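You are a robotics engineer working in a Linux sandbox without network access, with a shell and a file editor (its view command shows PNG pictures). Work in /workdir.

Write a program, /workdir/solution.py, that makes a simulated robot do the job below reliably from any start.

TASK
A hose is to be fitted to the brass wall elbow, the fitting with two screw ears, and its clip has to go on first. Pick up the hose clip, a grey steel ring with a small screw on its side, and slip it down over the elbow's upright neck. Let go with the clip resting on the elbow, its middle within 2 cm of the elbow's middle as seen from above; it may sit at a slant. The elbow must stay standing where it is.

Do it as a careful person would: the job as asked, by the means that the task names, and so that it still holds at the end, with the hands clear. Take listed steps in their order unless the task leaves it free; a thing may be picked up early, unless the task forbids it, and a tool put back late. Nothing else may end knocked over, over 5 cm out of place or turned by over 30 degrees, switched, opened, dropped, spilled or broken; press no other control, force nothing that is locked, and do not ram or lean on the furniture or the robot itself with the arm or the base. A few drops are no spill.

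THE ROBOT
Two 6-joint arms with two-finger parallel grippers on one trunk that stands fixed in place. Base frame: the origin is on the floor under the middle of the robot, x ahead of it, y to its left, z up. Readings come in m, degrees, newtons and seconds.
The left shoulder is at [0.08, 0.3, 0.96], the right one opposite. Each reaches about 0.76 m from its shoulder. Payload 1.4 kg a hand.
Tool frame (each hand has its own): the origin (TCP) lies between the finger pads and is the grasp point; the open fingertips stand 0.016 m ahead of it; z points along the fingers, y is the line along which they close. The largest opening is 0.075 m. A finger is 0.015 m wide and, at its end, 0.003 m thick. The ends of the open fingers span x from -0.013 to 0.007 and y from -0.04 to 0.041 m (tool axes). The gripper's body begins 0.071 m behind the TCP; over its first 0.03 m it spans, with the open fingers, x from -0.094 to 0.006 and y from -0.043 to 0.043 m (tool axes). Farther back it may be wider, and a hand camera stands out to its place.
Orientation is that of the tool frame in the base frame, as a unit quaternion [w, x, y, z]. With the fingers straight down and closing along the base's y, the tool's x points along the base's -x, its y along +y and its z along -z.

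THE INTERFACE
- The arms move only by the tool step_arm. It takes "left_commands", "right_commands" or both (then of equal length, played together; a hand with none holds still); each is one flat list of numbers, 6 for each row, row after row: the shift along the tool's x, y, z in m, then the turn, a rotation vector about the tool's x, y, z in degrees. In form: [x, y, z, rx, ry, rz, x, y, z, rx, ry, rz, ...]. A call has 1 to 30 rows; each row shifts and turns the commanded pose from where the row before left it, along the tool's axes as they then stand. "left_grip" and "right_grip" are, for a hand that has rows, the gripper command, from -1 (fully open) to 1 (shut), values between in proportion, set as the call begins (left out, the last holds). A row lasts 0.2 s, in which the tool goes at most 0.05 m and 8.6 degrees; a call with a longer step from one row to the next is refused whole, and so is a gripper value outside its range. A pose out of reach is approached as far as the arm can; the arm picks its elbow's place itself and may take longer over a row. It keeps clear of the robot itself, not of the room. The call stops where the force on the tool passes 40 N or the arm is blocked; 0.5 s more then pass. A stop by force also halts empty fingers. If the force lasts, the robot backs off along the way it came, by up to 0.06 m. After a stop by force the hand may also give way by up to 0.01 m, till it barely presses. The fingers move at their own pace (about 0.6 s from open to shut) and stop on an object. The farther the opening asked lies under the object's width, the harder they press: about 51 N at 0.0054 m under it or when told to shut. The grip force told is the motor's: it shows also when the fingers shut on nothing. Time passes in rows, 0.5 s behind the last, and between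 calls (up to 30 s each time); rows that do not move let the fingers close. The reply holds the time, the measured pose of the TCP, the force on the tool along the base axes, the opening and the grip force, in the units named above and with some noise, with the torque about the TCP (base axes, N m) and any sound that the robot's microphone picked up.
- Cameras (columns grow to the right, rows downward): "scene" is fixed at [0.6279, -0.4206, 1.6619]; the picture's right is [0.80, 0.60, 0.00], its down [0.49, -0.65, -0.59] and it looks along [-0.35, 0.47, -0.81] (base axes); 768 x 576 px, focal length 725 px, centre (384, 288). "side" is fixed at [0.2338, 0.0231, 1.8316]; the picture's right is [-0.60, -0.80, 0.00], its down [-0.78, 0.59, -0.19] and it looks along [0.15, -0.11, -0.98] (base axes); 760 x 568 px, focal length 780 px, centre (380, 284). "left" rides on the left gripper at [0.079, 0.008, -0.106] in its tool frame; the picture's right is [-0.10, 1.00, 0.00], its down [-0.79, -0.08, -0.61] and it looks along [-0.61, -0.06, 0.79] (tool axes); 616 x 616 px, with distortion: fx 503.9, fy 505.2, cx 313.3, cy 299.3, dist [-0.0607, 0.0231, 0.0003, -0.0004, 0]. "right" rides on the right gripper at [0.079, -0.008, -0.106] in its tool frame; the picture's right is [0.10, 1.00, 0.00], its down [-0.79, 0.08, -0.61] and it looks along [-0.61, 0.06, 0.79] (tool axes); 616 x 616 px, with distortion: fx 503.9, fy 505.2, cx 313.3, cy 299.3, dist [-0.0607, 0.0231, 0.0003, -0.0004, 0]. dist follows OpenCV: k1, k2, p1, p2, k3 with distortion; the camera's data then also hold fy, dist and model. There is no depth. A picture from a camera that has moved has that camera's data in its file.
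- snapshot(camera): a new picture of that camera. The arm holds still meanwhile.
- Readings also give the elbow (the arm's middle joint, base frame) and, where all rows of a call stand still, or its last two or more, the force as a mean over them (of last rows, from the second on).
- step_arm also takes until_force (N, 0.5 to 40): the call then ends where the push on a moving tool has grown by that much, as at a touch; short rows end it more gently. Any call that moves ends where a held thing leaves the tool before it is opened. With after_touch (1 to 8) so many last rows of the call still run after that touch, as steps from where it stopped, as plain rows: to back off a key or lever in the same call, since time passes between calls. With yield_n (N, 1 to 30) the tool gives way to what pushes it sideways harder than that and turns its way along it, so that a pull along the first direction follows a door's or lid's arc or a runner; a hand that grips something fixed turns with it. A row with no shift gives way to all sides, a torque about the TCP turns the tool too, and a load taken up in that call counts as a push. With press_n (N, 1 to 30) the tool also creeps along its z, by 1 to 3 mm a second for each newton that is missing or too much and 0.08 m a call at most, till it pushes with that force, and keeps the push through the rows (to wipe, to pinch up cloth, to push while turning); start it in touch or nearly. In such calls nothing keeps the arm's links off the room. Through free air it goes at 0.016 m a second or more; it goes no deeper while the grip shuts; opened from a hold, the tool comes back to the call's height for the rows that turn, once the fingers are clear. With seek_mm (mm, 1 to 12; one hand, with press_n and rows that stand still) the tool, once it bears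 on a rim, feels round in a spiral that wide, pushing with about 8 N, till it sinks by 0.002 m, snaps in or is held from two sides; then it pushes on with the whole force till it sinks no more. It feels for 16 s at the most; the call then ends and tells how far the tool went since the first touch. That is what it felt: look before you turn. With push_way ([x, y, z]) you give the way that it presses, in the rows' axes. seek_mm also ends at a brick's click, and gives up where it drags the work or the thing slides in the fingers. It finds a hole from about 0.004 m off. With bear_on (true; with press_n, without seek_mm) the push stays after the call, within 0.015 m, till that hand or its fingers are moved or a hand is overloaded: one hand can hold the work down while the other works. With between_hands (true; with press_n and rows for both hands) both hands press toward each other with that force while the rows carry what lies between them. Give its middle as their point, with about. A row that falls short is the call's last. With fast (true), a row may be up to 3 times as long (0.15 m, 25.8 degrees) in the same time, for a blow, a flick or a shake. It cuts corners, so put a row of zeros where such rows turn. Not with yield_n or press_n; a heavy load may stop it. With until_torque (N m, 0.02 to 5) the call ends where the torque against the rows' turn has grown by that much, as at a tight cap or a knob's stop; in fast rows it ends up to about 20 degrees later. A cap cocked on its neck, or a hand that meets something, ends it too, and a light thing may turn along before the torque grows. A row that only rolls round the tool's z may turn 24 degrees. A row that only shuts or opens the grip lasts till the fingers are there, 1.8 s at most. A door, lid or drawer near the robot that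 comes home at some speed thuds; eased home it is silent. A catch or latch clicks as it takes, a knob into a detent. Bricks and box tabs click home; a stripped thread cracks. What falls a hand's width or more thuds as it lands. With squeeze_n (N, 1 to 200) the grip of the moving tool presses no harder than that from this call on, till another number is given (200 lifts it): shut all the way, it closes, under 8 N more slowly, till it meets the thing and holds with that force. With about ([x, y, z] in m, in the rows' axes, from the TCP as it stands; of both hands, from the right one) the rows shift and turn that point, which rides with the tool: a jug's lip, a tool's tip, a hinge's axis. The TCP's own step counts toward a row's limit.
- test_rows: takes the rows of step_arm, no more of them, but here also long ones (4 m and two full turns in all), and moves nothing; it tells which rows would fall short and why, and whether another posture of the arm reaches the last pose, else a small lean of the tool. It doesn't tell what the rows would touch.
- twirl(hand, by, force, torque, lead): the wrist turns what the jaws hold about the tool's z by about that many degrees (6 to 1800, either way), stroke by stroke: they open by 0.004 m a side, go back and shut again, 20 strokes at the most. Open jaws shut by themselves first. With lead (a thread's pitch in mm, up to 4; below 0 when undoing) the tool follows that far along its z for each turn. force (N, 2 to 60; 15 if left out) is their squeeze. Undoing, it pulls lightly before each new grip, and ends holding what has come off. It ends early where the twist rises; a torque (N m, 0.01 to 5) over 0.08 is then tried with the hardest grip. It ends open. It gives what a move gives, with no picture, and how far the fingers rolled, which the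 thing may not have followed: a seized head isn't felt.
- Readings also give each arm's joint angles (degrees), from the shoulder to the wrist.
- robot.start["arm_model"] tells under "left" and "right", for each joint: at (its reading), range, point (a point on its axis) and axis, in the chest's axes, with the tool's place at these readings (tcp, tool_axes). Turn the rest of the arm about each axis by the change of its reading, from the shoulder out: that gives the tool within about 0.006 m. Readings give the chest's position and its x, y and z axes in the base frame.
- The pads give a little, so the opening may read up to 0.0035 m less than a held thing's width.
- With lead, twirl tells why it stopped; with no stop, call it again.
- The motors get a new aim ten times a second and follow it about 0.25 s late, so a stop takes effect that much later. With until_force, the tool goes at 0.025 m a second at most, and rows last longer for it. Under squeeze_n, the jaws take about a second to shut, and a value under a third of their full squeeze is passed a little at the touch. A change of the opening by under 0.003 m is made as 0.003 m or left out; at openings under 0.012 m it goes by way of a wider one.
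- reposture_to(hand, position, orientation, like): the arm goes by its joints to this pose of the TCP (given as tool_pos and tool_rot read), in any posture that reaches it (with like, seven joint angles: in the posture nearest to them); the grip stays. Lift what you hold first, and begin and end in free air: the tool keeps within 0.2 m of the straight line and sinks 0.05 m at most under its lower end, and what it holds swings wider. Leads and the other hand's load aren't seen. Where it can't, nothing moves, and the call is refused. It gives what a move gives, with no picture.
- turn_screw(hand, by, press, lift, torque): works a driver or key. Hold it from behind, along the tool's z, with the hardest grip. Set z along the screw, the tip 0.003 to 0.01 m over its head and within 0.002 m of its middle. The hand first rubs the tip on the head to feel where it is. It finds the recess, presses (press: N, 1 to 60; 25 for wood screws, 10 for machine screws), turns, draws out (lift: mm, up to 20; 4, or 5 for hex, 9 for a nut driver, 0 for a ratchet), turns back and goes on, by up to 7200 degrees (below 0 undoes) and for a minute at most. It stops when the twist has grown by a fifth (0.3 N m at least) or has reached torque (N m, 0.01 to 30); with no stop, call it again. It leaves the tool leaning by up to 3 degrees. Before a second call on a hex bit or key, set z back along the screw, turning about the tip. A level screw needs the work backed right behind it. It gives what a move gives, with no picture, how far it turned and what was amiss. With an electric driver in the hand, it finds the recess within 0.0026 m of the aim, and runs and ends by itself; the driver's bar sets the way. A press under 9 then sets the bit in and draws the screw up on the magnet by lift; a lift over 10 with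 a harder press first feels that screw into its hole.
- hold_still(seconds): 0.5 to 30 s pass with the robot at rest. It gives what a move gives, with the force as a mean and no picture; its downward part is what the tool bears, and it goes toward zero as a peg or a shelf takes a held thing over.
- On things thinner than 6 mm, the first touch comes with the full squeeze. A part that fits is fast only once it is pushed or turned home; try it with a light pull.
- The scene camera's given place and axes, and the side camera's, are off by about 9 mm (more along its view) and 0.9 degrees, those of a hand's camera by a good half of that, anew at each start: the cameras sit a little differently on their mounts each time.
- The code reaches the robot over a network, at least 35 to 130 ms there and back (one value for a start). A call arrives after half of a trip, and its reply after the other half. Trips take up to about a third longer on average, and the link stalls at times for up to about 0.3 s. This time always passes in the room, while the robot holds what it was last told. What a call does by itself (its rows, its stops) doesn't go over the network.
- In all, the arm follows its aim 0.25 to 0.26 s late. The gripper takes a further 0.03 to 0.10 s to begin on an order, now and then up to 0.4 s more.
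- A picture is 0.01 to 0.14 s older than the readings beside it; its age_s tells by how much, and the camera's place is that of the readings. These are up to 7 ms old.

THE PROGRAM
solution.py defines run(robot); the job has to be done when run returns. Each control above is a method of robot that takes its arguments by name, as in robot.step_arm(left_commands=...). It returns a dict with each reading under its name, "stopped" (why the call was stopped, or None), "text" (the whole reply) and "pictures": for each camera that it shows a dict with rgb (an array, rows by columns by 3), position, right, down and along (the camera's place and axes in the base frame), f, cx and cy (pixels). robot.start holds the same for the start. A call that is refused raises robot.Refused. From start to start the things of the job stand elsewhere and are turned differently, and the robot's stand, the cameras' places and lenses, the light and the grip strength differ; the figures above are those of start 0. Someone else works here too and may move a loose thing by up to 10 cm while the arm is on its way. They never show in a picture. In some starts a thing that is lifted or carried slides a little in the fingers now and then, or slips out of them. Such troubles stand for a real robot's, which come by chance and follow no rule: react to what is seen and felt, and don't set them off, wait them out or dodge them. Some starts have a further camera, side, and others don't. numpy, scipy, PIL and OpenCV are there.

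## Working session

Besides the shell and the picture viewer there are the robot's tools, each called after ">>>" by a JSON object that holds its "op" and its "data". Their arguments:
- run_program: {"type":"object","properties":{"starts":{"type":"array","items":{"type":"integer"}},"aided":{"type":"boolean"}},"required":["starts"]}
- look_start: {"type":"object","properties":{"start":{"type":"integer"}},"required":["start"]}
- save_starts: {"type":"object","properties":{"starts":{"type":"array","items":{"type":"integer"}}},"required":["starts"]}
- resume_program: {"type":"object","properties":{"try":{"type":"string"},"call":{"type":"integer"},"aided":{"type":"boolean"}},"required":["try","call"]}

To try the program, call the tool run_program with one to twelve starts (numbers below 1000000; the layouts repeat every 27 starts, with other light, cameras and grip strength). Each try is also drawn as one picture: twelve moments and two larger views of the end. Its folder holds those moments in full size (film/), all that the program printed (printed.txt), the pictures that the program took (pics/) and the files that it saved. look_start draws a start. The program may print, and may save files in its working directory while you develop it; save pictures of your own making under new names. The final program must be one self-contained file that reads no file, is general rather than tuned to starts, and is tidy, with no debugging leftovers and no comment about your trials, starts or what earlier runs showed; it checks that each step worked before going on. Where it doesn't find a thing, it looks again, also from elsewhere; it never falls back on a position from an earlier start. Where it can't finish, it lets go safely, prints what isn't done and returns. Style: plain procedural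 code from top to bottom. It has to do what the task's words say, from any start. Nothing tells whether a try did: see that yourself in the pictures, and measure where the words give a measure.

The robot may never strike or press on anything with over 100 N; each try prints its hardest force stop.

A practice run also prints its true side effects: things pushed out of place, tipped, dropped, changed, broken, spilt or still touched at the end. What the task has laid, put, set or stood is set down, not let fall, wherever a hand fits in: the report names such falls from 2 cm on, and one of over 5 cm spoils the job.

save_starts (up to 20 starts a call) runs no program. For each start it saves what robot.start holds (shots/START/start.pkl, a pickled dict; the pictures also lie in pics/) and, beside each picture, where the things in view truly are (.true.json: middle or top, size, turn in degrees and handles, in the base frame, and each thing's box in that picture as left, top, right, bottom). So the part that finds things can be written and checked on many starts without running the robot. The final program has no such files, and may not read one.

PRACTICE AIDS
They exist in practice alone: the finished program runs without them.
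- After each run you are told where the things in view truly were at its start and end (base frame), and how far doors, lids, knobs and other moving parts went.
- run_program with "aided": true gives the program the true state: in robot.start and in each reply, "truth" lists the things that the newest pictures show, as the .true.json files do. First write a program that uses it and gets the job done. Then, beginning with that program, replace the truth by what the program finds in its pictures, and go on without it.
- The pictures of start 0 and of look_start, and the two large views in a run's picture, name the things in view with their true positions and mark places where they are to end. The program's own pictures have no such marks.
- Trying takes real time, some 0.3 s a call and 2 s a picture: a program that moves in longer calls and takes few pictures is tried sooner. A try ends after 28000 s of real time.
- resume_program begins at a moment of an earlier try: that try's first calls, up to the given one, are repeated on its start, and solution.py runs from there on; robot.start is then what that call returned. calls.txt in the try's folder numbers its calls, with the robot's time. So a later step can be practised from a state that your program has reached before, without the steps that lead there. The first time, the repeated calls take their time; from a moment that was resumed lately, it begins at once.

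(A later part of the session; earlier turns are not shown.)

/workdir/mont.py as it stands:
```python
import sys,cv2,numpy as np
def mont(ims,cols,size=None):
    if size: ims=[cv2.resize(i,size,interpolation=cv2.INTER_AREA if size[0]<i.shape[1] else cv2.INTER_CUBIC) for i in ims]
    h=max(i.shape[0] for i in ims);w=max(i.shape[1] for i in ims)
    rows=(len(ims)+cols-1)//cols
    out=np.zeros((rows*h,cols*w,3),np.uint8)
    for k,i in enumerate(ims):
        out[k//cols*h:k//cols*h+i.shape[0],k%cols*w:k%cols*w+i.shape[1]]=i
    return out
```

View /workdir/v/c.jpg

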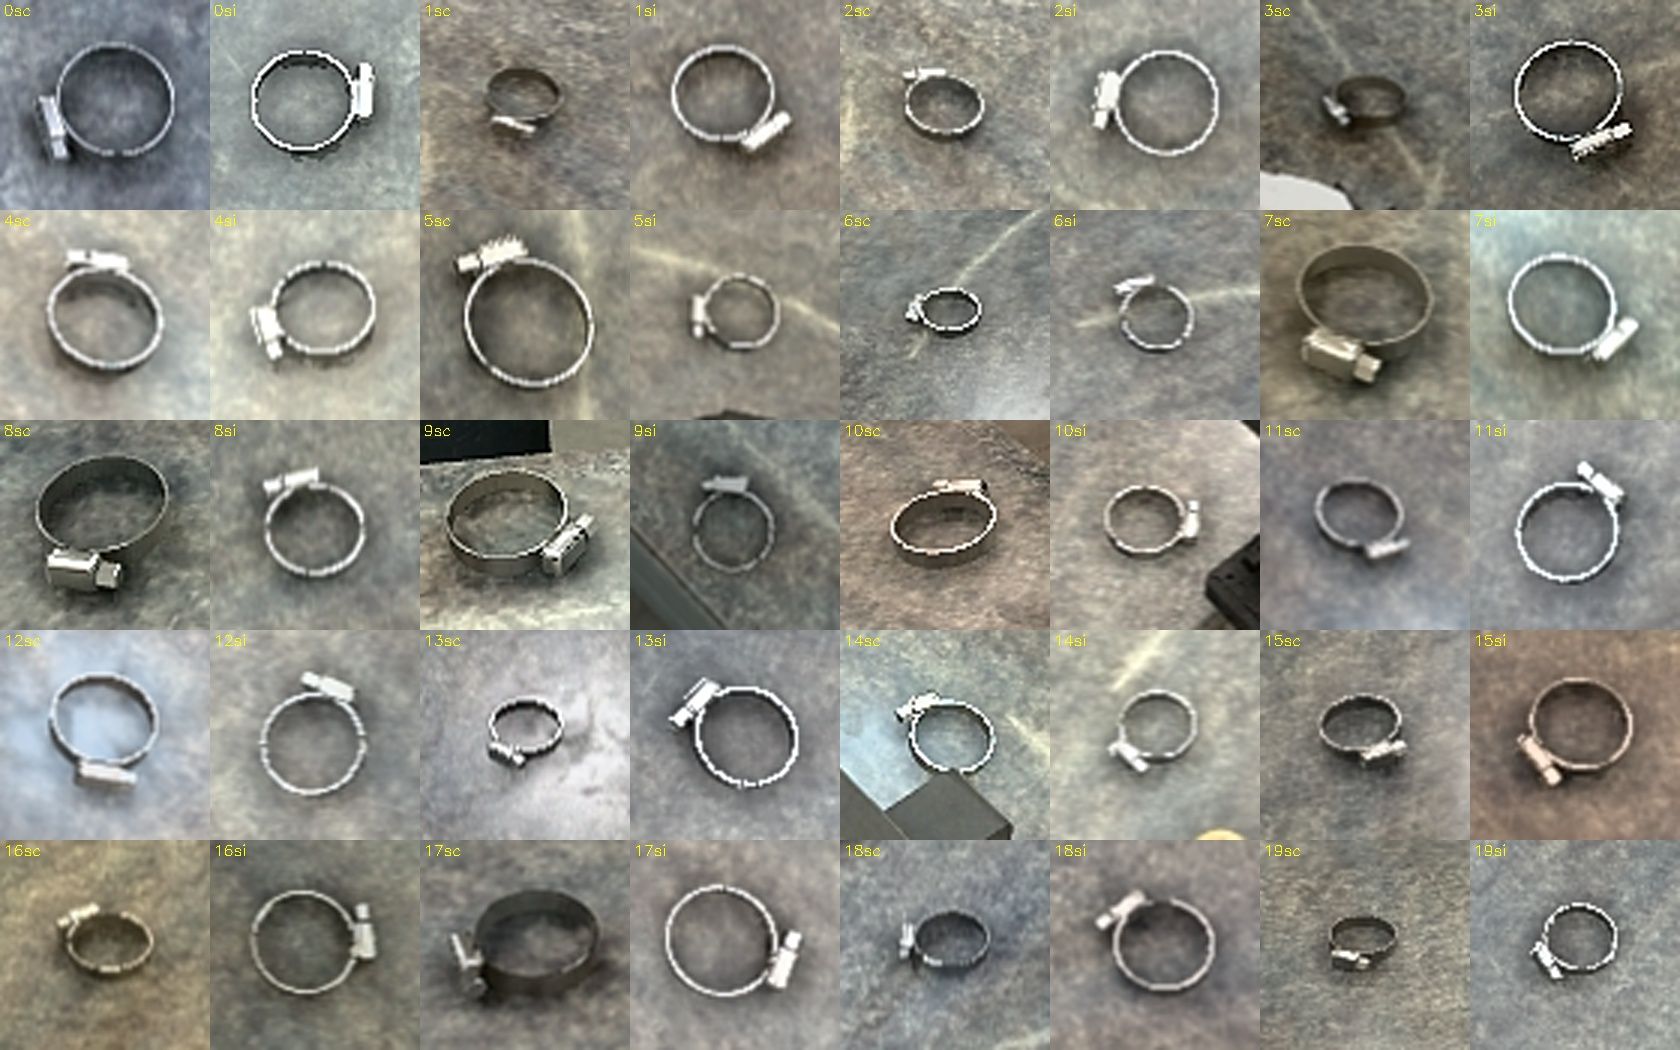

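View /workdir/v/e.jpg

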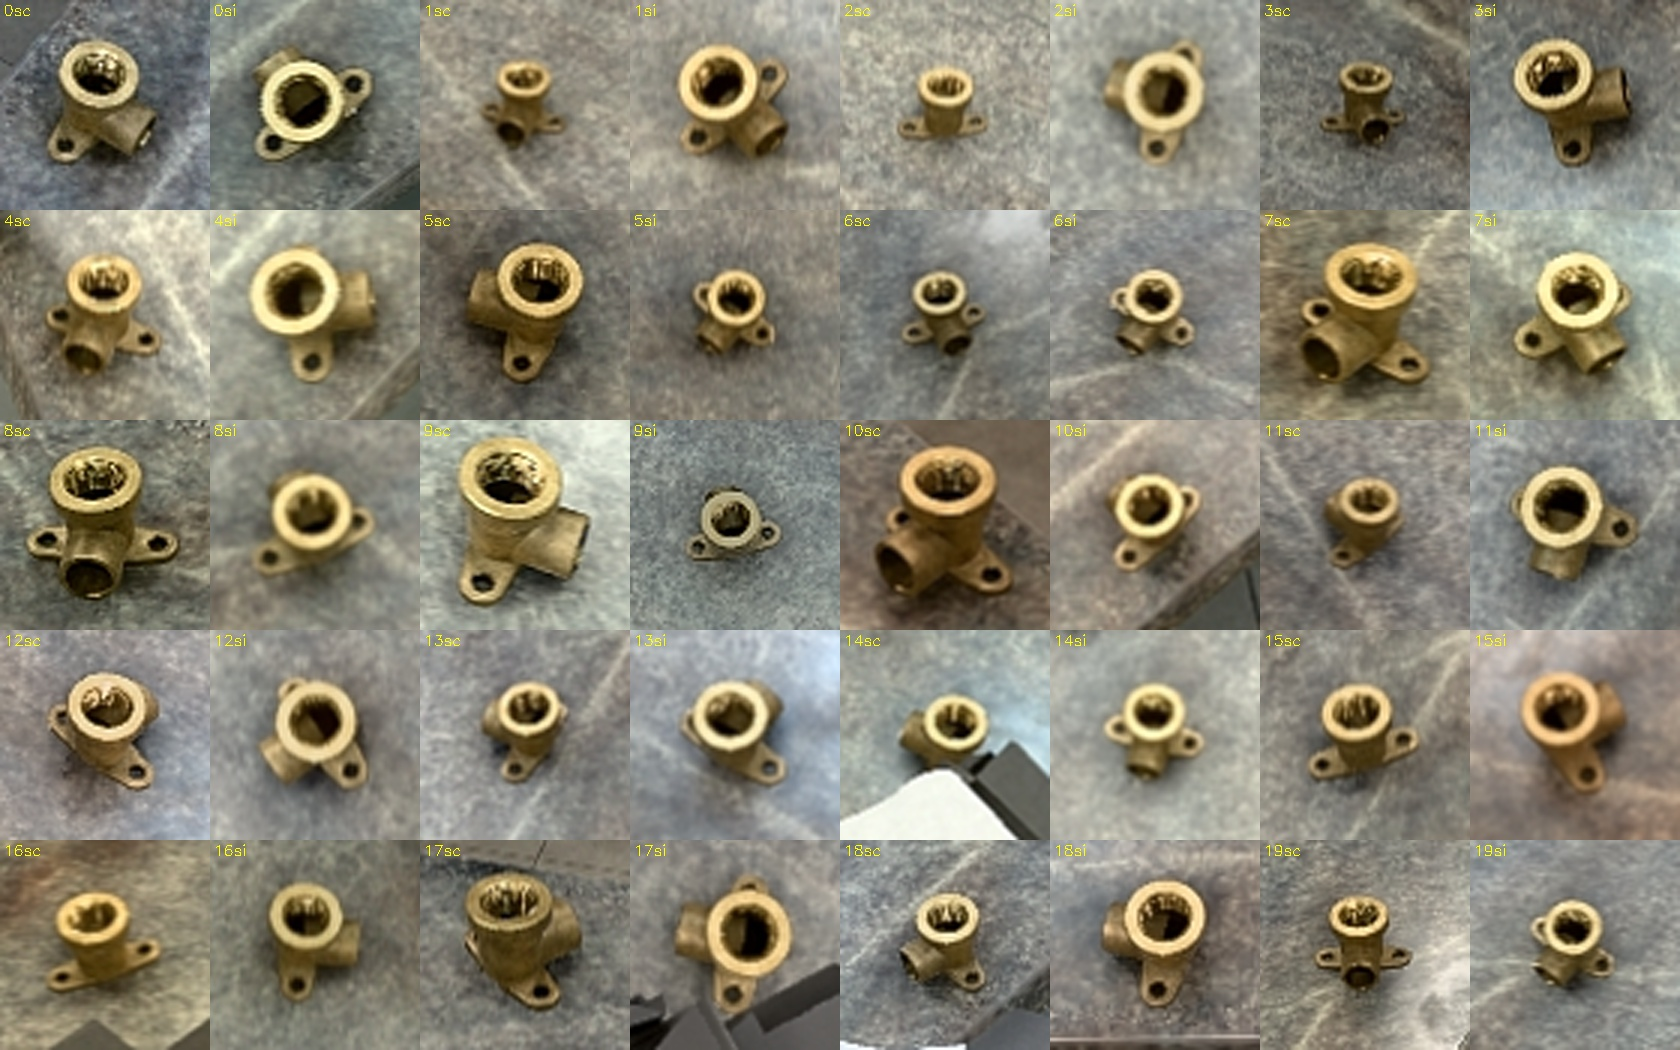

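```bash
cd /workdir; cat > kin.py <<'E'
import numpy as np,pickle
from scipy.spatial.transform import Rotation as Rot
from scipy.optimize import least_squares
S=pickle.load(open('/workdir/shots/0/start.pkl','rb'))
J=[0,1,3,4,5,6]
def rot(a,t):
    K=np.array([[0,-a[2],a[1]],[a[2],0,-a[0]],[-a[1],a[0],0]]);return np.eye(3)+np.sin(t)*K+(1-np.cos(t))*K@K
def fk(m,q):
    R=np.eye(3);t=np.array([0,0,.96]);P=[];A=[]
    for k,j in enumerate(J):
        a=np.array(m['axis'][j]);a=a/np.linalg.norm(a);p=np.array(m['point'][j])
        P.append(R@p+t);A.append(R@a)
        Q=rot(a,np.radians(q[k]-m['at'][j]));t=t+R@(p-Q@p);R=R@Q
    return R@np.array(m['tcp'])+t,R@np.array(m['tool_axes']).T,np.array(P),np.array(A)
def ik(m,p,R,q0=None,margin=3):
    lo=np.array([m['range'][j][0] for j in J])+margin;hi=np.array([m['range'][j][1] for j in J])-margin
    q=np.array([m['at'][j] for j in J]) if q0 is None else np.array(q0,float)
    for it in range(60):
        x,Q,P,A=fk(m,q)
        e=np.r_[p-x,0.2*Rot.from_matrix(R@Q.T).as_rotvec()]
        if np.linalg.norm(e)<2e-4: return q,True
        Jm=np.vstack([np.cross(A,x-P).T,0.2*A.T])
        d=np.degrees(Jm.T@np.linalg.solve(Jm@Jm.T+1e-4*np.eye(6),e))
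        d*=min(1,20/np.abs(d).max())
        q=np.clip(q+d,lo,hi)
    return q,False
def pose(phi,lean):
    # phi: azimuth of tool x ; lean>0: fingers lean toward +x (camera goes up)
    x=np.array([np.cos(np.radians(phi)),np.sin(np.radians(phi)),0]);z=np.array([0,0,-1.]);y=np.cross(z,x)
    c,s=np.cos(np.radians(lean)),np.sin(np.radians(lean))
    return np.c_[c*x-s*z,y,c*z+s*x]
E
python3 -c "
from kin import *
m=S['arm_model']['right']
print('max reach (from base axis) at z=0.915; rows lean, cols phi rel. radial')
phis=list(range(20,181,10))
print('     ',' '.join('%4d'%p for p in phis))
for lean in (40,30,25,20,10,0,-10,-20,-25,-30,-35,-40,-45,-50):
    row=[]
    for phi in phis:
        best=0;q=[0,30,90,50,90,(180-phi)*0.6*-1]
        for d in np.arange(.36,.75,.01):
            ok=False
            for q0 in (q,[0,30,90,50,90,100],[0,30,90,50,90,-100]):
                qq,ok=ik(m,np.array([.06+d,-.3,.915]),pose(phi,lean),q0)
                if ok: break
            if ok: best=d;q=qq
            elif best: break
        row.append('%4d'%round(best*1000))
    print('%4d '%lean,' '.join(row))
print(fk(m,[0,0,0,0,90,0]))
"
```

```text
max reach (from base axis) at z=0.915; rows lean, cols phi rel. radial
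        20   30   40   50   60   70   80   90  100  110  120  130  140  150  160  170  180
  40     0    0    0  380  590  550  510  440  380    0    0    0    0    0    0    0    0
  30     0    0    0  360  570  540  500  460  410  370    0    0    0    0    0    0    0
  25     0    0    0    0  560  540  500  460  430  390    0    0    0    0    0    0    0
  20     0    0    0    0  550  530  500  470  440  410  380    0    0    0    0    0    0
  10     0    0    0    0  530  510  490  470  450  440  420  400  390  380  370  370  370
   0     0    0    0    0  460  490  480  470  470  460  450  450  440  440  440  430  430
 -10     0    0    0    0    0  460  470  470  480  480  480  490  490  490  490  490  490
 -20     0    0    0    0    0  430  450  470  490  500  510  520  520  530  530  530  530
 -25     0    0    0    0    0    0  440  470  490  510  520  530  540  550  550  560  560
 -30     0    0    0    0    0    0  420  460  490  520  530  550  560  570  570  580  580
 -35     0    0    0    0    0    0  410  460  500  520  540  560  580  590  600  600  600
 -40     0    0    0    0    0    0    0  450  500  530  550  580  590  610  620  620  620
 -45     0    0    0    0    0    0    0  430  500  540  570  590  610  630  640  640  650
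 -50     0    0    0    0    0    0    0  410  500  540  580  600  630  650  660  660  670
(array([ 0.06405081, -0.29999072,  1.70930883]), array([[ 9.99963167e-01,  7.49655854e-05,  8.87980806e-06],
       [-1.00613510e-04,  9.99969291e-01, -8.27314023e-05],
       [-6.71460345e-05,  3.58072519e-05,  1.00002637e+00]]), array([[ 0.06      , -0.3       ,  0.9191    ],
       [ 0.08000025, -0.30000123,  0.96      ],
       [ 0.08001454, -0.29998636,  1.22400754],
       [ 0.01996245, -0.29997748,  1.469005  ],
       [-0.0195023 , -0.29998198,  1.54308485],
       [ 0.01995743, -0.29998291,  1.57830672]]), array([[ 0.00000000e+00,  0.00000000e+00,  1.00000000e+00],
       [-3.85009529e-05,  9.99999999e-01,  0.00000000e+00],
       [-3.85009529e-05,  9.99999999e-01,  1.49505937e-19],
       [-3.85009529e-05,  9.99999999e-01,  5.79021752e-19],
       [ 9.99999999e-01,  3.85009529e-05, -3.79449500e-05],
       [ 8.87957391e-06, -8.27292208e-05,  9.99999997e-01]]))
```

```bash
cd /workdir; cat > common.py <<'E'
import numpy as np, pickle
from scipy.spatial.transform import Rotation as Rot
def tool(r,h):
    w,x,y,z=r[h+'_tool_rot']
    return np.array(r[h+'_tool_pos']),Rot.from_quat([x,y,z,w]).as_matrix()
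def pose(phi,lean):
    x=np.array([np.cos(np.radians(phi)),np.sin(np.radians(phi)),0]);z=np.array([0,0,-1.]);y=np.cross(z,x)
    c,s=np.cos(np.radians(lean)),np.sin(np.radians(lean))
    return np.c_[c*x-s*z,y,c*z+s*x]
def rows(p0,R0,p1,R1,step=0.03,turn=6):
    rv=Rot.from_matrix(R0.T@R1).as_rotvec()
    n=int(max(1,np.ceil(np.linalg.norm(p1-p0)/step),np.ceil(np.degrees(np.linalg.norm(rv))/turn)))
    out=[]
    for k in range(n):
        R=R0@Rot.from_rotvec(rv*k/n).as_matrix()
        out+=list(R.T@(p1-p0)/n)+list(np.degrees(rv)/n)
    return [float(v) for v in out]
def go(robot,r,h,p,R,tag='',step=0.03,**kw):
    p0,R0=tool(r,h)
    r=robot.step_arm(**{h+'_commands':rows(p0,R0,np.array(p),R,step)},**kw)
    p1,R1=tool(r,h)
    print(tag,h,'t',r['clock'],'err mm',np.round((p1-p)*1000,1),'deg',np.round(np.degrees(Rot.from_matrix(R1@R.T).as_rotvec()),2),'F',r[h+'_wrist_force'],r['stopped'],list(r['pictures']))
    return r
E
cat common.py > solution.py; cat >> solution.py <<'E'
def run(robot):
    r=robot.start
    log=[]
    T={t['name']:t for t in r['truth']} if isinstance(r['truth'],list) else None
    print(type(r['truth']), str(r['truth'])[:300])
    c=np.array(T['hose clip']['centre']);e=np.array(T['round brass wall elbow']['centre'])
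    h='right'
    for hh in ('right','left'):
        p,R=tool(r,hh)
        r=go(robot,r,hh,p+[0,0,.15],R,'up')
    print(r['text'])
    R=pose(180+17,-25)
    def snap(cam,tag):
        s=robot.snapshot(camera=cam); log.append((tag,cam,s)); return s
    for z in (.18,.12,.08,.05,.03):
        p=np.r_[c[:2],.9+z]
        for k in range(3):
            r=go(robot,r,h,p,R,f'z{z}')
        s=snap(h,f'clip{z}')
    print(s['text'])
    for g in (-.5,0,.5,1,-1):
        r=robot.step_arm(right_commands=[0]*6,right_grip=g);print(g,r['right_grip_width'],r['clock'],tool(r,h)[0])
        snap(h,f'g{g}')
    r=go(robot,r,h,np.r_[c[:2],1.0],R,'up')
    R=pose(180+42,-25)
    for z in (.14,.10,.07):
        p=np.r_[e[:2],.9+z]
        for k in range(3):
            r=go(robot,r,h,p,R,f'z{z}')
        s=snap(h,f'elbow{z}')
    pickle.dump(log,open('log.pkl','wb'))
E
```

```text
(no output)
```

>>> {"op": "run_program", "data": {"starts": [0], "aided": true}}

```text
start 0: the program ran to its end; ended at 33 s after 45 calls; force stops 0; side effects: none; picture: runs/003_start0/film.png
truly, at the start (base frame, m): hose clip middle [0.489, -0.164, 0.906], turned -37.0 degrees; round brass wall elbow middle [0.446, 0.045, 0.917], turned 90.0 degrees; left door of the right cupboard middle [0.429, -0.201, 0.505], turned to 0.0 degrees (shut 0.0, open 108.0); right door of the left cupboard middle [0.429, 0.201, 0.505], turned to 0.0 degrees (shut 0.0, open 108.0); copper coupling middle [0.725, -0.144, 0.909], turned -90.0 degrees; copper coupling middle [0.701, -0.088, 0.909], turned -67.0 degrees
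truly, at the end (base frame, m): hose clip middle [0.489, -0.164, 0.906], turned -37.0 degrees; round brass wall elbow middle [0.446, 0.045, 0.917], turned 90.0 degrees; copper coupling middle [0.689, -0.053, 0.909], turned -113.0 degrees; copper coupling middle [0.71, -0.03, 0.909], turned -109.0 degrees; copper slip coupling middle [0.718, -0.003, 0.909], turned -110.0 degrees; copper coupling middle [0.707, -0.059, 0.909], turned -111.0 degrees; copper coupling middle [0.701, -0.088, 0.909], turned -67.0 degrees; copper coupling middle [0.735, 0.021, 0.909], turned -176.0 degrees; copper coupling middle [0.725, -0.066, 0.909], turned -112.0 degrees; copper slip coupling middle [0.738, -0.024, 0.909], turned 164.0 degrees; copper coupling middle [0.735, -0.043, 0.909], turned 167.0 degrees; copper coupling middle [0.724, -0.097, 0.909], turned -90.0 degrees; copper coupling middle [0.757, 0.035, 0.909], turned -52.0 degrees; copper coupling middle [0.757, -0.006, 0.909], turned -49.0 degrees; copper coupling middle [0.741, -0.072, 0.909], turned -114.0 degrees; copper coupling middle [0.723, -0.12, 0.909], turned 178.0 degrees
truly, parts that move: left door of the right cupboard turns from 0 (shut) to 108 (open) degrees: 0 at the start, 0 to 0 on the way, 0 at the end; right door of the left cupboard turns from 0 (shut) to 108 (open) degrees: 0 at the start, 0 to 0 on the way, 0 at the end
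4.4] deg [ 0.69 -0.92 -0.87] F [-8.7, -3.9, -6.3] None []
z0.18 right t 6.2 err mm [ 0.3 -0.2  0.3] deg [-0.01 -0.37  0.31] F [-1.1, -1.6, -1.2] None []
z0.18 right t 6.9 err mm [ 0.3 -0.2  0.3] deg [-0.01 -0.37  0.31] F [-0.4, 0.3, 0.7] None []
z0.12 right t 8.2 err mm [-2.5 -1.4 -6.1] deg [-0.49  1.35  0.25] F [-7.3, -1.3, -4.0] None []
z0.12 right t 9.0 err mm [-0.3  0.1 -5.1] deg [-0.41  0.77  0.25] F [-4.5, -1.7, -4.1] None []
z0.12 right t 9.7 err mm [1.6 0.8 1.4] deg [ 0.1  -0.44 -0.15] F [4.8, 1.7, 2.7] None []
z0.08 right t 10.8 err mm [-0.1  0.2  0.6] deg [ 0.05 -0.09 -0.15] F [3.3, 0.7, 1.9] None []
z0.08 right t 11.6 err mm [0.1 0.7 0.5] deg [ 0.05 -0.09 -0.15] F [-0.1, 0.4, 0.1] None []
z0.08 right t 12.4 err mm [0.2 0.  0.8] deg [ 0.13 -0.21  0.1 ] F [5.9, 2.4, 1.7] None []
z0.05 right t 13.4 err mm [ 0.6 -0.1  0.9] deg [ 0.11 -0.1   0.11] F [6.6, 2.1, 1.4] None []
z0.05 right t 14.3 err mm [-0.8  0.1  0.6] deg [-0.04  0.13  0.07] F [3.1, 1.5, 0.2] None []
z0.05 right t 15.1 err mm [0.1 0.6 0.6] deg [-0.13 -0.14  0.17] F [3.5, 0.4, 1.1] None []
z0.03 right t 15.9 err mm [0.2 0.  4.2] deg [ 0.03 -0.34  0.08] F [2.5, 1.1, 1.9] None []
z0.03 right t 16.7 err mm [-0.9  0.2 -0.1] deg [ 0.02 -0.23  0.08] F [-0.1, -0.4, 0.9] None []
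z0.03 right t 17.5 err mm [-0.9  0.  -0.1] deg [-0.    0.24 -0.14] F [1.6, 1.0, -0.2] None []
taken
-0.5 0.056 18.6 [ 0.4888 -0.1642  0.93  ]
0 0.038 19.6 [ 0.489  -0.1641  0.9301]
0.5 0.019 20.7 [ 0.4892 -0.1641  0.9301]
1 0.0 21.7 [ 0.49   -0.1637  0.9303]
-1 0.0749 23.0 [ 0.4897 -0.1636  0.9302]
up right t 24.2 err mm [ 0.1 -0.3 -0.3] deg [ 0.12  0.04 -0.02] F [-8.4, -2.9, -4.1] None []
z0.14 right t 26.2 err mm [  9.6 -44.5  -9.9] deg [ 0.1   0.01 -5.82] F [0.2, 1.3, -0.9] None []
z0.14 right t 27.1 err mm [  8.5 -42.9 -10. ] deg [ 0.1   0.1  -5.43] F [-0.4, -0.7, 0.2] None []
z0.14 right t 27.9 err mm [  7.4 -41.5 -10.2] deg [ 0.04  0.05 -5.08] F [-1.0, -1.4, 0.5] None []
z0.1 right t 28.9 err mm [-0.9  0.1  5.3] deg [ 0.4  -0.45 -0.19] F [-2.7, -2.2, 0.1] None []
z0.1 right t 29.8 err mm [-0.2  1.6 -1.1] deg [ 0.06 -0.25  0.38] F [2.4, 1.9, 0.3] None []
z0.1 right t 30.6 err mm [-0.7  0.5 -9.1] deg [-0.77  0.68  0.29] F [1.7, 2.9, 0.0] None []
z0.07 right t 31.5 err mm [0.6 1.  0.7] deg [ 0.38 -0.24  0.1 ] F [8.5, 9.0, 3.3] None []
z0.07 right t 32.3 err mm [-1.7 -0.7  1. ] deg [0.02 0.24 0.29] F [1.1, 1.6, 0.3] None []
z0.07 right t 33.1 err mm [-0.2  0.1  2.2] deg [ 0.17  0.06 -0.04] F [-3.8, -3.0, -3.2] None []
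```

```bash
cd /workdir; ls runs/003_start0 runs/003_start0/pics; head -40 runs/003_start0/printed.txt | cut -c1-250; head -12 runs/003_start0/calls.txt | cut -c1-200; python3 -c "
from mont import *
import pickle
L=pickle.load(open('runs/003_start0/log.pkl','rb'))
print(L[0][2].keys())
ims=[]
for tag,cam,s in L:
    im=s['pictures'][cam]['rgb'][::-1,::-1,::-1].copy(); cv2.putText(im,tag,(10,30),0,1,(0,255,255),2); ims.append(im)
cv2.imwrite('v/m1.jpg',mont([ims[i] for i in (0,1,2,3,4,6,8,10,12)],3))
"
```

```text
runs/003_start0:
calls.txt
film
film.png
log.pkl
pics
printed.txt
solution.py

runs/003_start0/pics:
000_left.json
000_left.png
000_right.json
000_right.png
000_scene.json
000_scene.png
000_side.json
000_side.png
007_right.json
007_right.png
011_right.json
011_right.png
016_right.json
016_right.png
020_right.json
020_right.png
025_right.json
025_right.png
027_right.json
027_right.png
029_right.json
029_right.png
031_right.json
031_right.png
034_right.json
034_right.png
036_right.json
036_right.png
042_right.json
042_right.png
046_right.json
046_right.png
051_right.json
051_right.png
<class 'list'> [{'name': 'hose clip', 'centre': [0.489, -0.164, 0.906], 'size': [0.042, 0.049, 0.012], 'yaw': -37.0, 'tilt': 0, 'foot_top_z': [0.9, 0.912]}, {'name': 'round brass wall elbow', 'centre': [0.446, 0.045, 0.917], 'size': [0.054, 0.041, 0.
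up right t 1.6 err mm [-1.5 -0.1 -2.3] deg [-0.    0.11  0.  ] F [-5.5, 1.0, -4.0] None []
up left t 3.2 err mm [-1.4  0.5 -1.6] deg [-0.   -0.11  0.11] F [-4.7, -0.4, -4.4] None []
clock: 3.2
left_tool_pos: [0.3054, 0.2979, 1.0338]
left_tool_rot: [0.004, 0.004, 1.0, -0.003]
left_wrist_force: [-4.7, -0.4, -4.4]
left_torque: [-0.03, -0.03, 0.01]
left_grip_width: 0.075
left_finger_force: 0.1
left_joint angles: [0.2, 4.5, 0.0, 87.5, 87.6, 89.6, -0.3]
left_elbow: [0.1011, 0.3001, 1.2231]
right_tool_pos: [0.3051, -0.2977, 1.0324]
right_tool_rot: [0.002, -0.006, 1.0, 0.003]
right_wrist_force: [-3.8, 1.3, -1.9]
right_torque: [-0.02, -0.04, 0.01]
right_grip_width: 0.075
right_finger_force: 0.1
right_joint angles: [0.4, 4.6, 0.0, 87.8, 87.4, 89.7, -0.3]
right_elbow: [0.101, -0.2999, 1.223]
left joints allow a turn about the tool's z of: [110.0, -110.0]
chest position: [0.0004, -0.0002, 0.96]
chest axes: [[1.0, 0.0, 0.0], [0.0, 1.0, 0.0], [0.0, 0.0, 1.0]]
z0.18 right t 5.4 err mm [ 1.1 -2.1  4.4] deg [ 0.69 -0.92 -0.87] F [-8.7, -3.9, -6.3] None []
z0.18 right t 6.2 err mm [ 0.3 -0.2  0.3] deg [-0.01 -0.37  0.31] F [-1.1, -1.6, -1.2] None []
z0.18 right t 6.9 err mm [ 0.3 -0.2  0.3] deg [-0.01 -0.37  0.31] F [-0.4, 0.3, 0.7] None []
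z0.12 right t 8.2 err mm [-2.5 -1.4 -6.1] deg [-0.49  1.35  0.25] F [-7.3, -1.3, -4.0] None []
z0.12 right t 9.0 err mm [-0.3  0.1 -5.1] deg [-0.41  0.77  0.25] F [-4.5, -1.7, -4.1] None []
z0.12 right t 9.7 err mm [1.6 0.8 1.4] deg [ 0.1  -0.44 -0.15] F [4.8, 1.7, 2.7] None []
z0.08 right t 10.8 err mm [-0.1  0.2  0.6] deg [ 0.05 -0.09 -0.15] F [3.3, 0.7, 1.9] None []
z0.08 right t 11.6 err mm [0.1 0.7 0.5] deg [ 0.05 -0.09 -0.15] F [-0.1, 0.4, 0.1] None []
z0.08 right t 12.4 err mm [0.2 0.  0.8] deg [ 0.13 -0.21  0.1 ] F [5.9, 2.4, 1.7] None []
z0.05 right t 13.4 err mm [ 0.6 -0.1  0.9] deg [ 0.11 -0.1   0.11] F [6.6, 2.1, 1.4] None []
z0.05 right t 14.3 err mm [-0.8  0.1  0.6] deg [-0.04  0.13  0.07] F [3.1, 1.5, 0.2] None []
z0.05 right t 15.1 err mm [0.1 0.6 0.6] deg [-0.13 -0.14  0.17] F [3.5, 0.4, 1.1] None []
z0.03 right t 15.9 err mm [0.2 0.  4.2] deg [ 0.03 -0.34  0.08] F [2.5, 1.1, 1.9] None []
z0.03 right t 16.7 err mm [-0.9  0.2 -0.1] deg [ 0.02 -0.23  0.08] F [-0.1, -0.4, 0.9] None []
z0.03 right t 17.5 err mm [-0.9  0.  -0.1] deg [-0.    0.24 -0.14] F [1.6, 1.0, -0.2] None []
taken
-0.5 0.056 18.6 [ 0.4888 -0.1642  0.93  ]
1 1.6 s step_arm
2 3.2 s step_arm
3 5.4 s step_arm
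4 6.2 s step_arm
5 6.9 s step_arm
6 7.0 s snapshot
7 8.2 s step_arm
8 9.0 s step_arm
9 9.7 s step_arm
10 9.8 s snapshot
11 10.8 s step_arm
12 11.6 s step_arm
dict_keys(['stopped', 'text', 'taken', 'truth', 'pictures'])
```

View /workdir/v/m1.jpg

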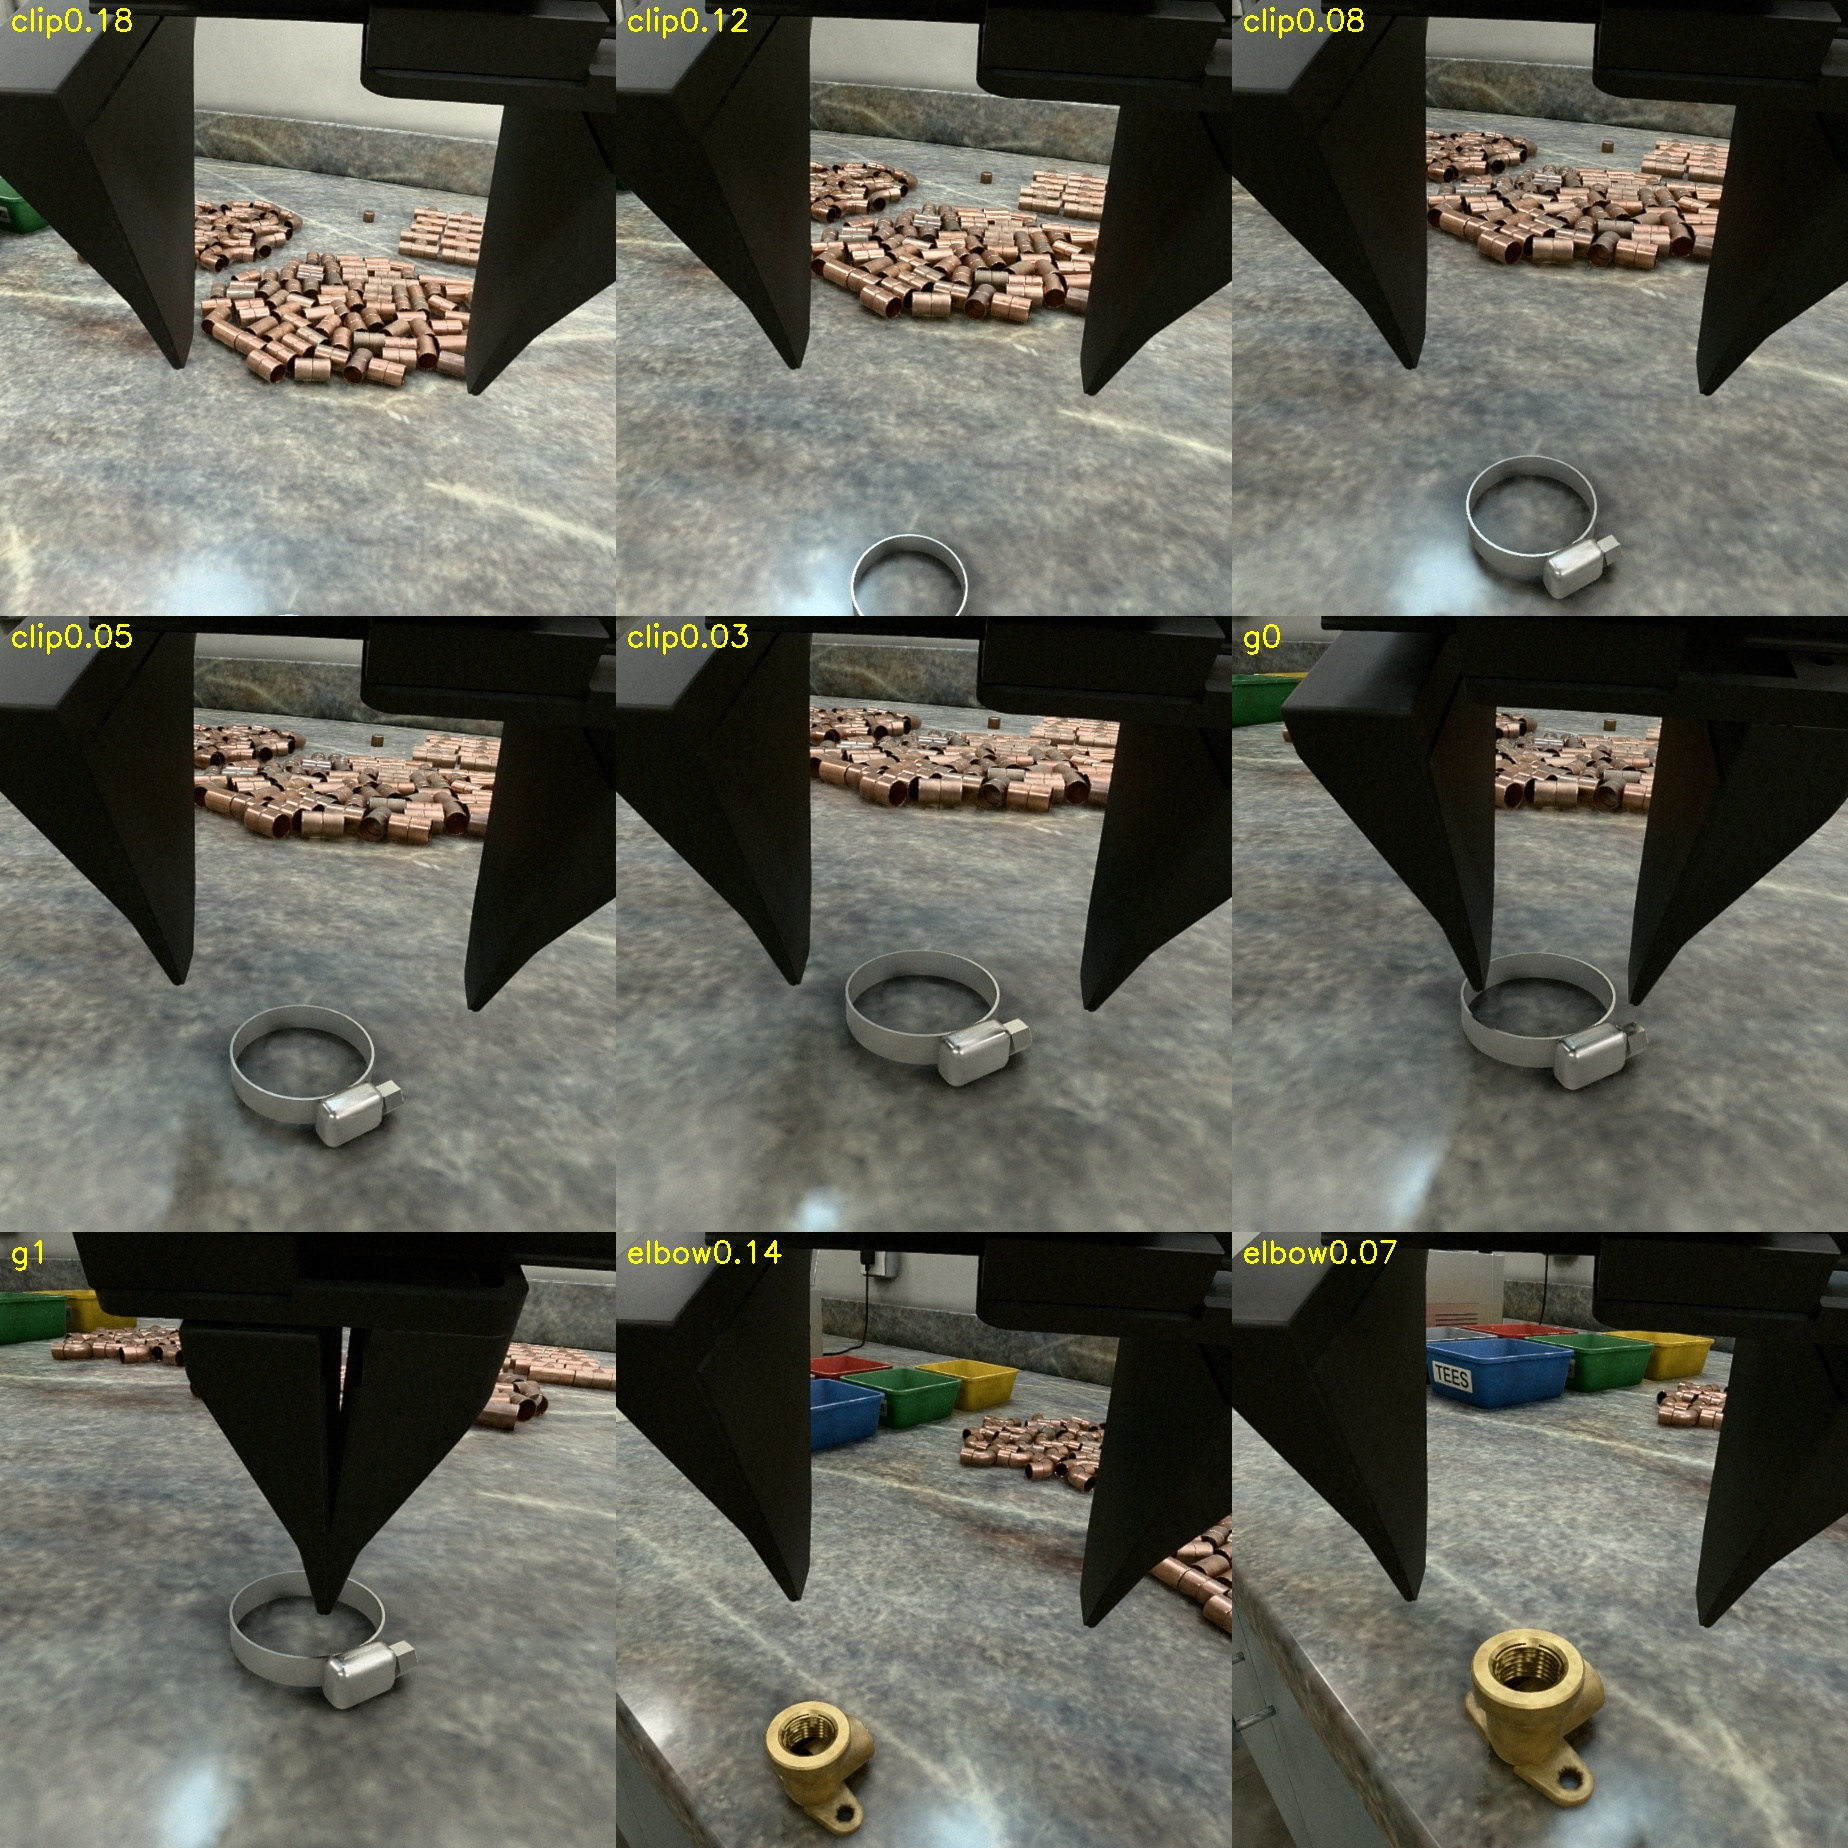

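View /workdir/runs/003_start0/film.png

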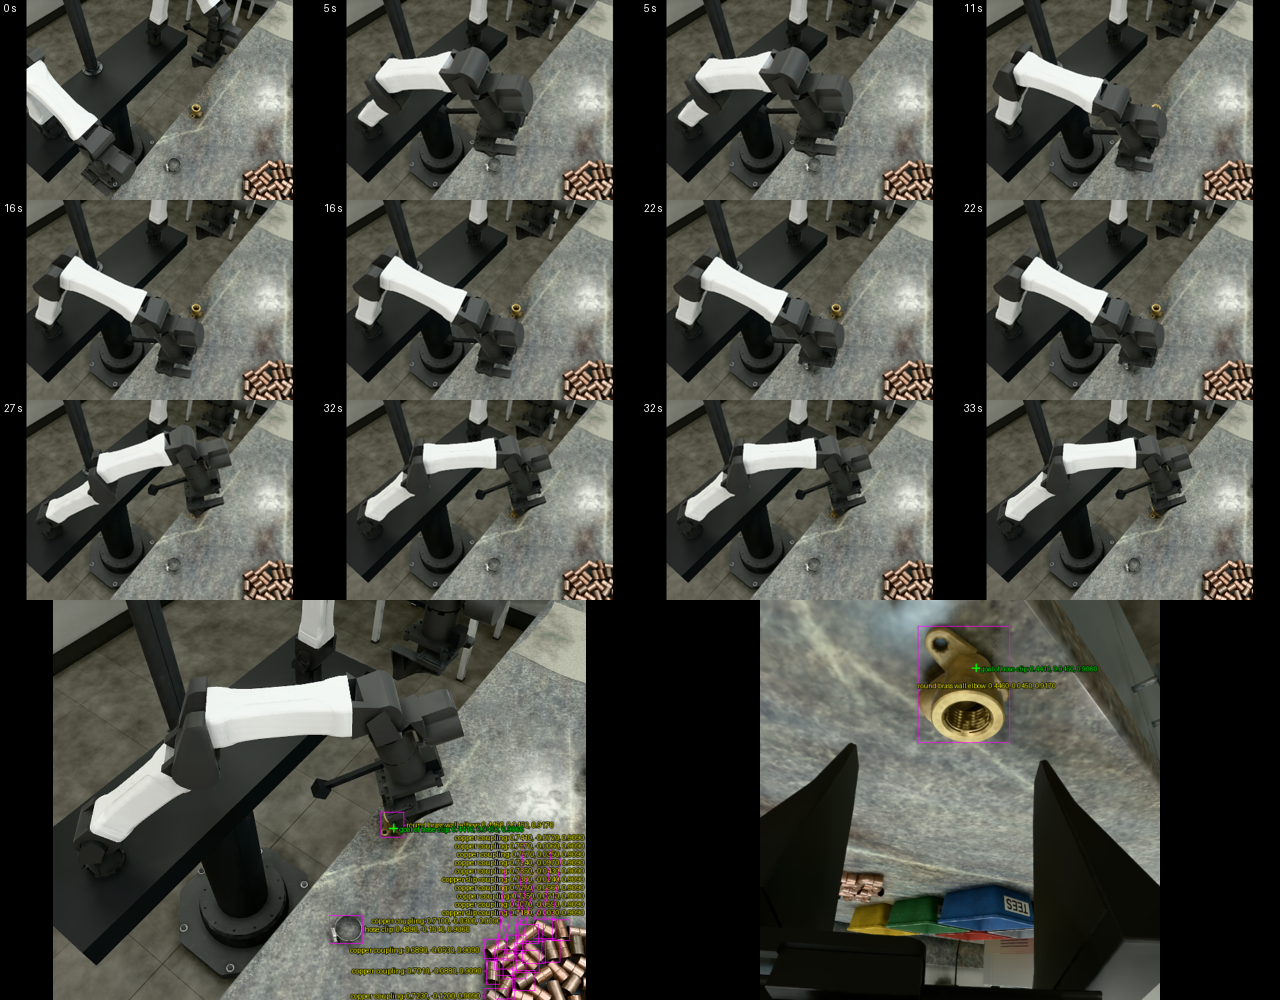

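```bash
cd /workdir; cat common.py > solution.py; cat >> solution.py <<'E'
def run(robot):
    r=robot.start
    T={t['name']:t for t in r['truth']}
    c=np.array(T['hose clip']['centre']);e=np.array(T['round brass wall elbow']['centre'])
    h='right'
    p,R=tool(r,h)
    r=go(robot,r,h,p+[0,0,.13],R,'up')
    az=np.degrees(np.arctan2(c[1]+.3,c[0]-.06))
    R=pose(180+az,-35)
    p=np.r_[c[:2],.99]
    for k in range(2): r=go(robot,r,h,p,R,'to')
    p0,R0=tool(r,h);cmd=np.zeros(3)
    def rep(tag,r):
        p1,R1=tool(r,h)
        print(tag,'cmd',np.round(cmd*1e3,1),'lag',np.round((p1-p0-cmd)*1e3,1),np.round(np.degrees(Rot.from_matrix(R1@R0.T).as_rotvec()),1),'F',r[h+'_wrist_force'],r['clock'])
    def step(d,n,z=0):
        nonlocal r,cmd
        d=np.array(d)*1e-3;cmd=cmd+d
        r=robot.step_arm(right_commands=[float(v) for v in (list(R0.T@d/n)+[0,0,0])*n+[0]*6*z]);rep(f'step n{n} z{z}',r)
    for k in range(2):
        r=robot.hold_still(seconds=1);rep('hold',r)
    step([0,0,-20],10)
    r=robot.hold_still(seconds=1);rep('hold',r)
    for k in range(5): step([0,0,-1],1)
    for k in range(6): step([0,0,1],1)
    for k in range(5): step([1,0,0],1)
    for k in range(5): step([0,1,0],1)
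    for k in range(5): step([0,-1,0],1)
    step([0,0,-20],1)
    r=robot.hold_still(seconds=1);rep('hold',r)
    step([0,0,30],10,3)
    step([0,0,-20],5,3)
    step([0,0,-10],5,3)
    step([0,0,-5],5,3)
    step([0,10,0],5,3)
    step([-10,0,0],5,3)
    step([10,-10,0],5,3)
E
```

```text
(no output)
```

>>> {"op": "run_program", "data": {"starts": [8], "aided": true}}

```text
start 8: the program ran to its end; ended at 54 s after 42 calls; force stops 0; side effects: hose clip was dragged, not carried; picture: runs/004_start8/film.png
truly, at the start (base frame, m): hose clip middle [0.58, -0.024, 0.906], turned 97.0 degrees; round brass wall elbow middle [0.484, 0.005, 0.917], turned 105.0 degrees; left door of the right cupboard middle [0.429, -0.201, 0.505], turned to 0.0 degrees (shut 0.0, open 108.0); right door of the left cupboard middle [0.429, 0.201, 0.505], turned to 0.0 degrees (shut 0.0, open 108.0); copper coupling middle [0.725, -0.144, 0.909], turned -90.0 degrees; copper coupling middle [0.701, -0.088, 0.909], turned -67.0 degrees
truly, at the end (base frame, m): hose clip middle [0.535, -0.101, 0.906], turned 65.0 degrees; round brass wall elbow middle [0.484, 0.005, 0.917], turned 105.0 degrees; copper coupling middle [0.689, -0.053, 0.909], turned -113.0 degrees; copper coupling middle [0.701, -0.088, 0.909], turned -67.0 degrees; copper coupling middle [0.707, -0.059, 0.909], turned -111.0 degrees; copper coupling middle [0.71, -0.03, 0.909], turned -109.0 degrees; copper slip coupling middle [0.718, -0.003, 0.909], turned -110.0 degrees; copper coupling middle [0.725, -0.066, 0.909], turned -112.0 degrees; copper coupling middle [0.724, -0.097, 0.909], turned -90.0 degrees; copper coupling middle [0.735, -0.043, 0.909], turned 167.0 degrees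; copper coupling middle [0.723, -0.12, 0.909], turned 178.0 degrees; copper slip coupling middle [0.738, -0.024, 0.909], turned 164.0 degrees; copper coupling middle [0.741, -0.072, 0.909], turned -114.0 degrees; copper coupling middle [0.735, 0.021, 0.909], turned -176.0 degrees; copper coupling middle [0.725, -0.144, 0.909], turned -90.0 degrees; copper coupling middle [0.748, -0.097, 0.909], turned -168.0 degrees
truly, parts that move: left door of the right cupboard turns from 0 (shut) to 108 (open) degrees: 0 at the start, 0 to 0 on the way, 0 at the end; right door of the left cupboard turns from 0 (shut) to 108 (open) degrees: 0 at the start, 0 to 0 on the way, 0 at the end
 n1 z0 cmd [  0.   0. -20.] lag [ -2.6  -0.1 -17.4] [-1.1  2.1  0.2] F [-6.6, -3.1, -3.5] 21.5
step n1 z0 cmd [  0.   0. -19.] lag [ -2.3  -0.5 -17.9] [-1.   2.   0.2] F [-3.0, -0.5, -2.5] 22.4
step n1 z0 cmd [  1.   0. -19.] lag [ -2.3  -0.5 -13.1] [-0.9  1.5  0.2] F [-3.0, -1.6, -1.6] 23.2
step n1 z0 cmd [  2.   0. -19.] lag [ -3.3  -0.5 -13. ] [-0.9  1.5  0.2] F [-2.8, -1.4, -1.5] 24.0
step n1 z0 cmd [  3.   0. -19.] lag [ -3.4  -0.3 -10.5] [-0.7  1.3  0.1] F [-4.4, -2.6, -2.4] 24.9
step n1 z0 cmd [  4.   0. -19.] lag [-3.7  0.  -8.1] [-0.6  1.1  0.1] F [-5.3, -2.8, -1.5] 25.7
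step n1 z0 cmd [  5.   0. -19.] lag [-2.6  0.5 -6.8] [-0.5  1.   0.2] F [-5.8, -3.0, -1.9] 26.5
step n1 z0 cmd [  5.   1. -19.] lag [-2.7  0.2 -6.8] [-0.6  1.1  0.3] F [-5.2, -2.6, -1.8] 27.4
step n1 z0 cmd [  5.   2. -19.] lag [-2.6 -0.8 -6.8] [-0.6  1.1  0.3] F [-3.8, -2.4, -1.4] 28.2
step n1 z0 cmd [  5.   3. -19.] lag [-3.2 -1.  -6.6] [-0.7  1.   0.2] F [-0.6, 0.4, 0.7] 29.0
step n1 z0 cmd [  5.   4. -19.] lag [-2.9 -1.3 -7.8] [-0.7  1.1  0.2] F [-4.7, -3.2, -0.6] 29.9
step n1 z0 cmd [  5.   5. -19.] lag [-2.9 -2.2 -7.7] [-0.7  1.1  0.2] F [-5.1, -2.4, -2.0] 30.7
step n1 z0 cmd [  5.   4. -19.] lag [-1.9 -0.9 -7.8] [-0.7  1.1  0.3] F [4.8, 2.9, 2.1] 31.6
step n1 z0 cmd [  5.   3. -19.] lag [-1.9  0.  -8.2] [-0.7  1.1  0.3] F [-1.3, -0.4, -0.2] 32.5
step n1 z0 cmd [  5.   2. -19.] lag [ -2.5   0.  -10.9] [-0.9  1.4  0.2] F [1.7, 1.8, 1.5] 33.3
step n1 z0 cmd [  5.   1. -19.] lag [ -2.5   1.  -11. ] [-0.9  1.4  0.2] F [2.1, 0.9, 1.0] 34.1
step n1 z0 cmd [  5.   0. -19.] lag [ -3.4   0.9 -14.6] [-1.1  1.8  0.2] F [3.1, 1.8, 1.0] 34.9
step n1 z0 cmd [  5.   0. -39.] lag [ -5.6  -0.8 -23.2] [-1.6  2.9  0.3] F [5.3, 2.8, 0.3] 35.8
hold cmd [  5.   0. -39.] lag [ -6.4  -1.1 -24.7] [-1.7  3.1  0.2] F [-3.0, -1.0, -3.3] 37.4
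step n10 z3 cmd [ 5.  0. -9.] lag [ -3.    0.8 -11. ] [-0.9  1.4  0.2] F [3.3, 1.9, 1.5] 40.6
step n5 z3 cmd [  5.   0. -29.] lag [ -7.1  -1.5 -26.2] [-2.   3.5  0.3] F [-2.7, -0.8, -2.4] 42.9
step n5 z3 cmd [  5.   0. -39.] lag [ -4.2  -0.4 -18.3] [-1.4  2.4  0.2] F [6.9, 4.1, 2.4] 45.1
step n5 z3 cmd [  5.   0. -44.] lag [ -4.   -0.7 -18.3] [-1.3  2.4  0.3] F [6.7, 3.0, 1.7] 47.3
step n5 z3 cmd [  5.  10. -44.] lag [-3.1 -1.4 -8.7] [-0.8  1.1  0.8] F [-6.2, -4.1, -2.5] 49.5
step n5 z3 cmd [ -5.  10. -44.] lag [ -2.7  -2.7 -18.8] [-1.4  2.3  0.8] F [6.1, 4.2, 1.6] 51.8
step n5 z3 cmd [  5.   0. -44.] lag [-3.1  0.7 -8.5] [-0.9  1.   0.3] F [-6.0, -2.2, -1.7] 54.0
```

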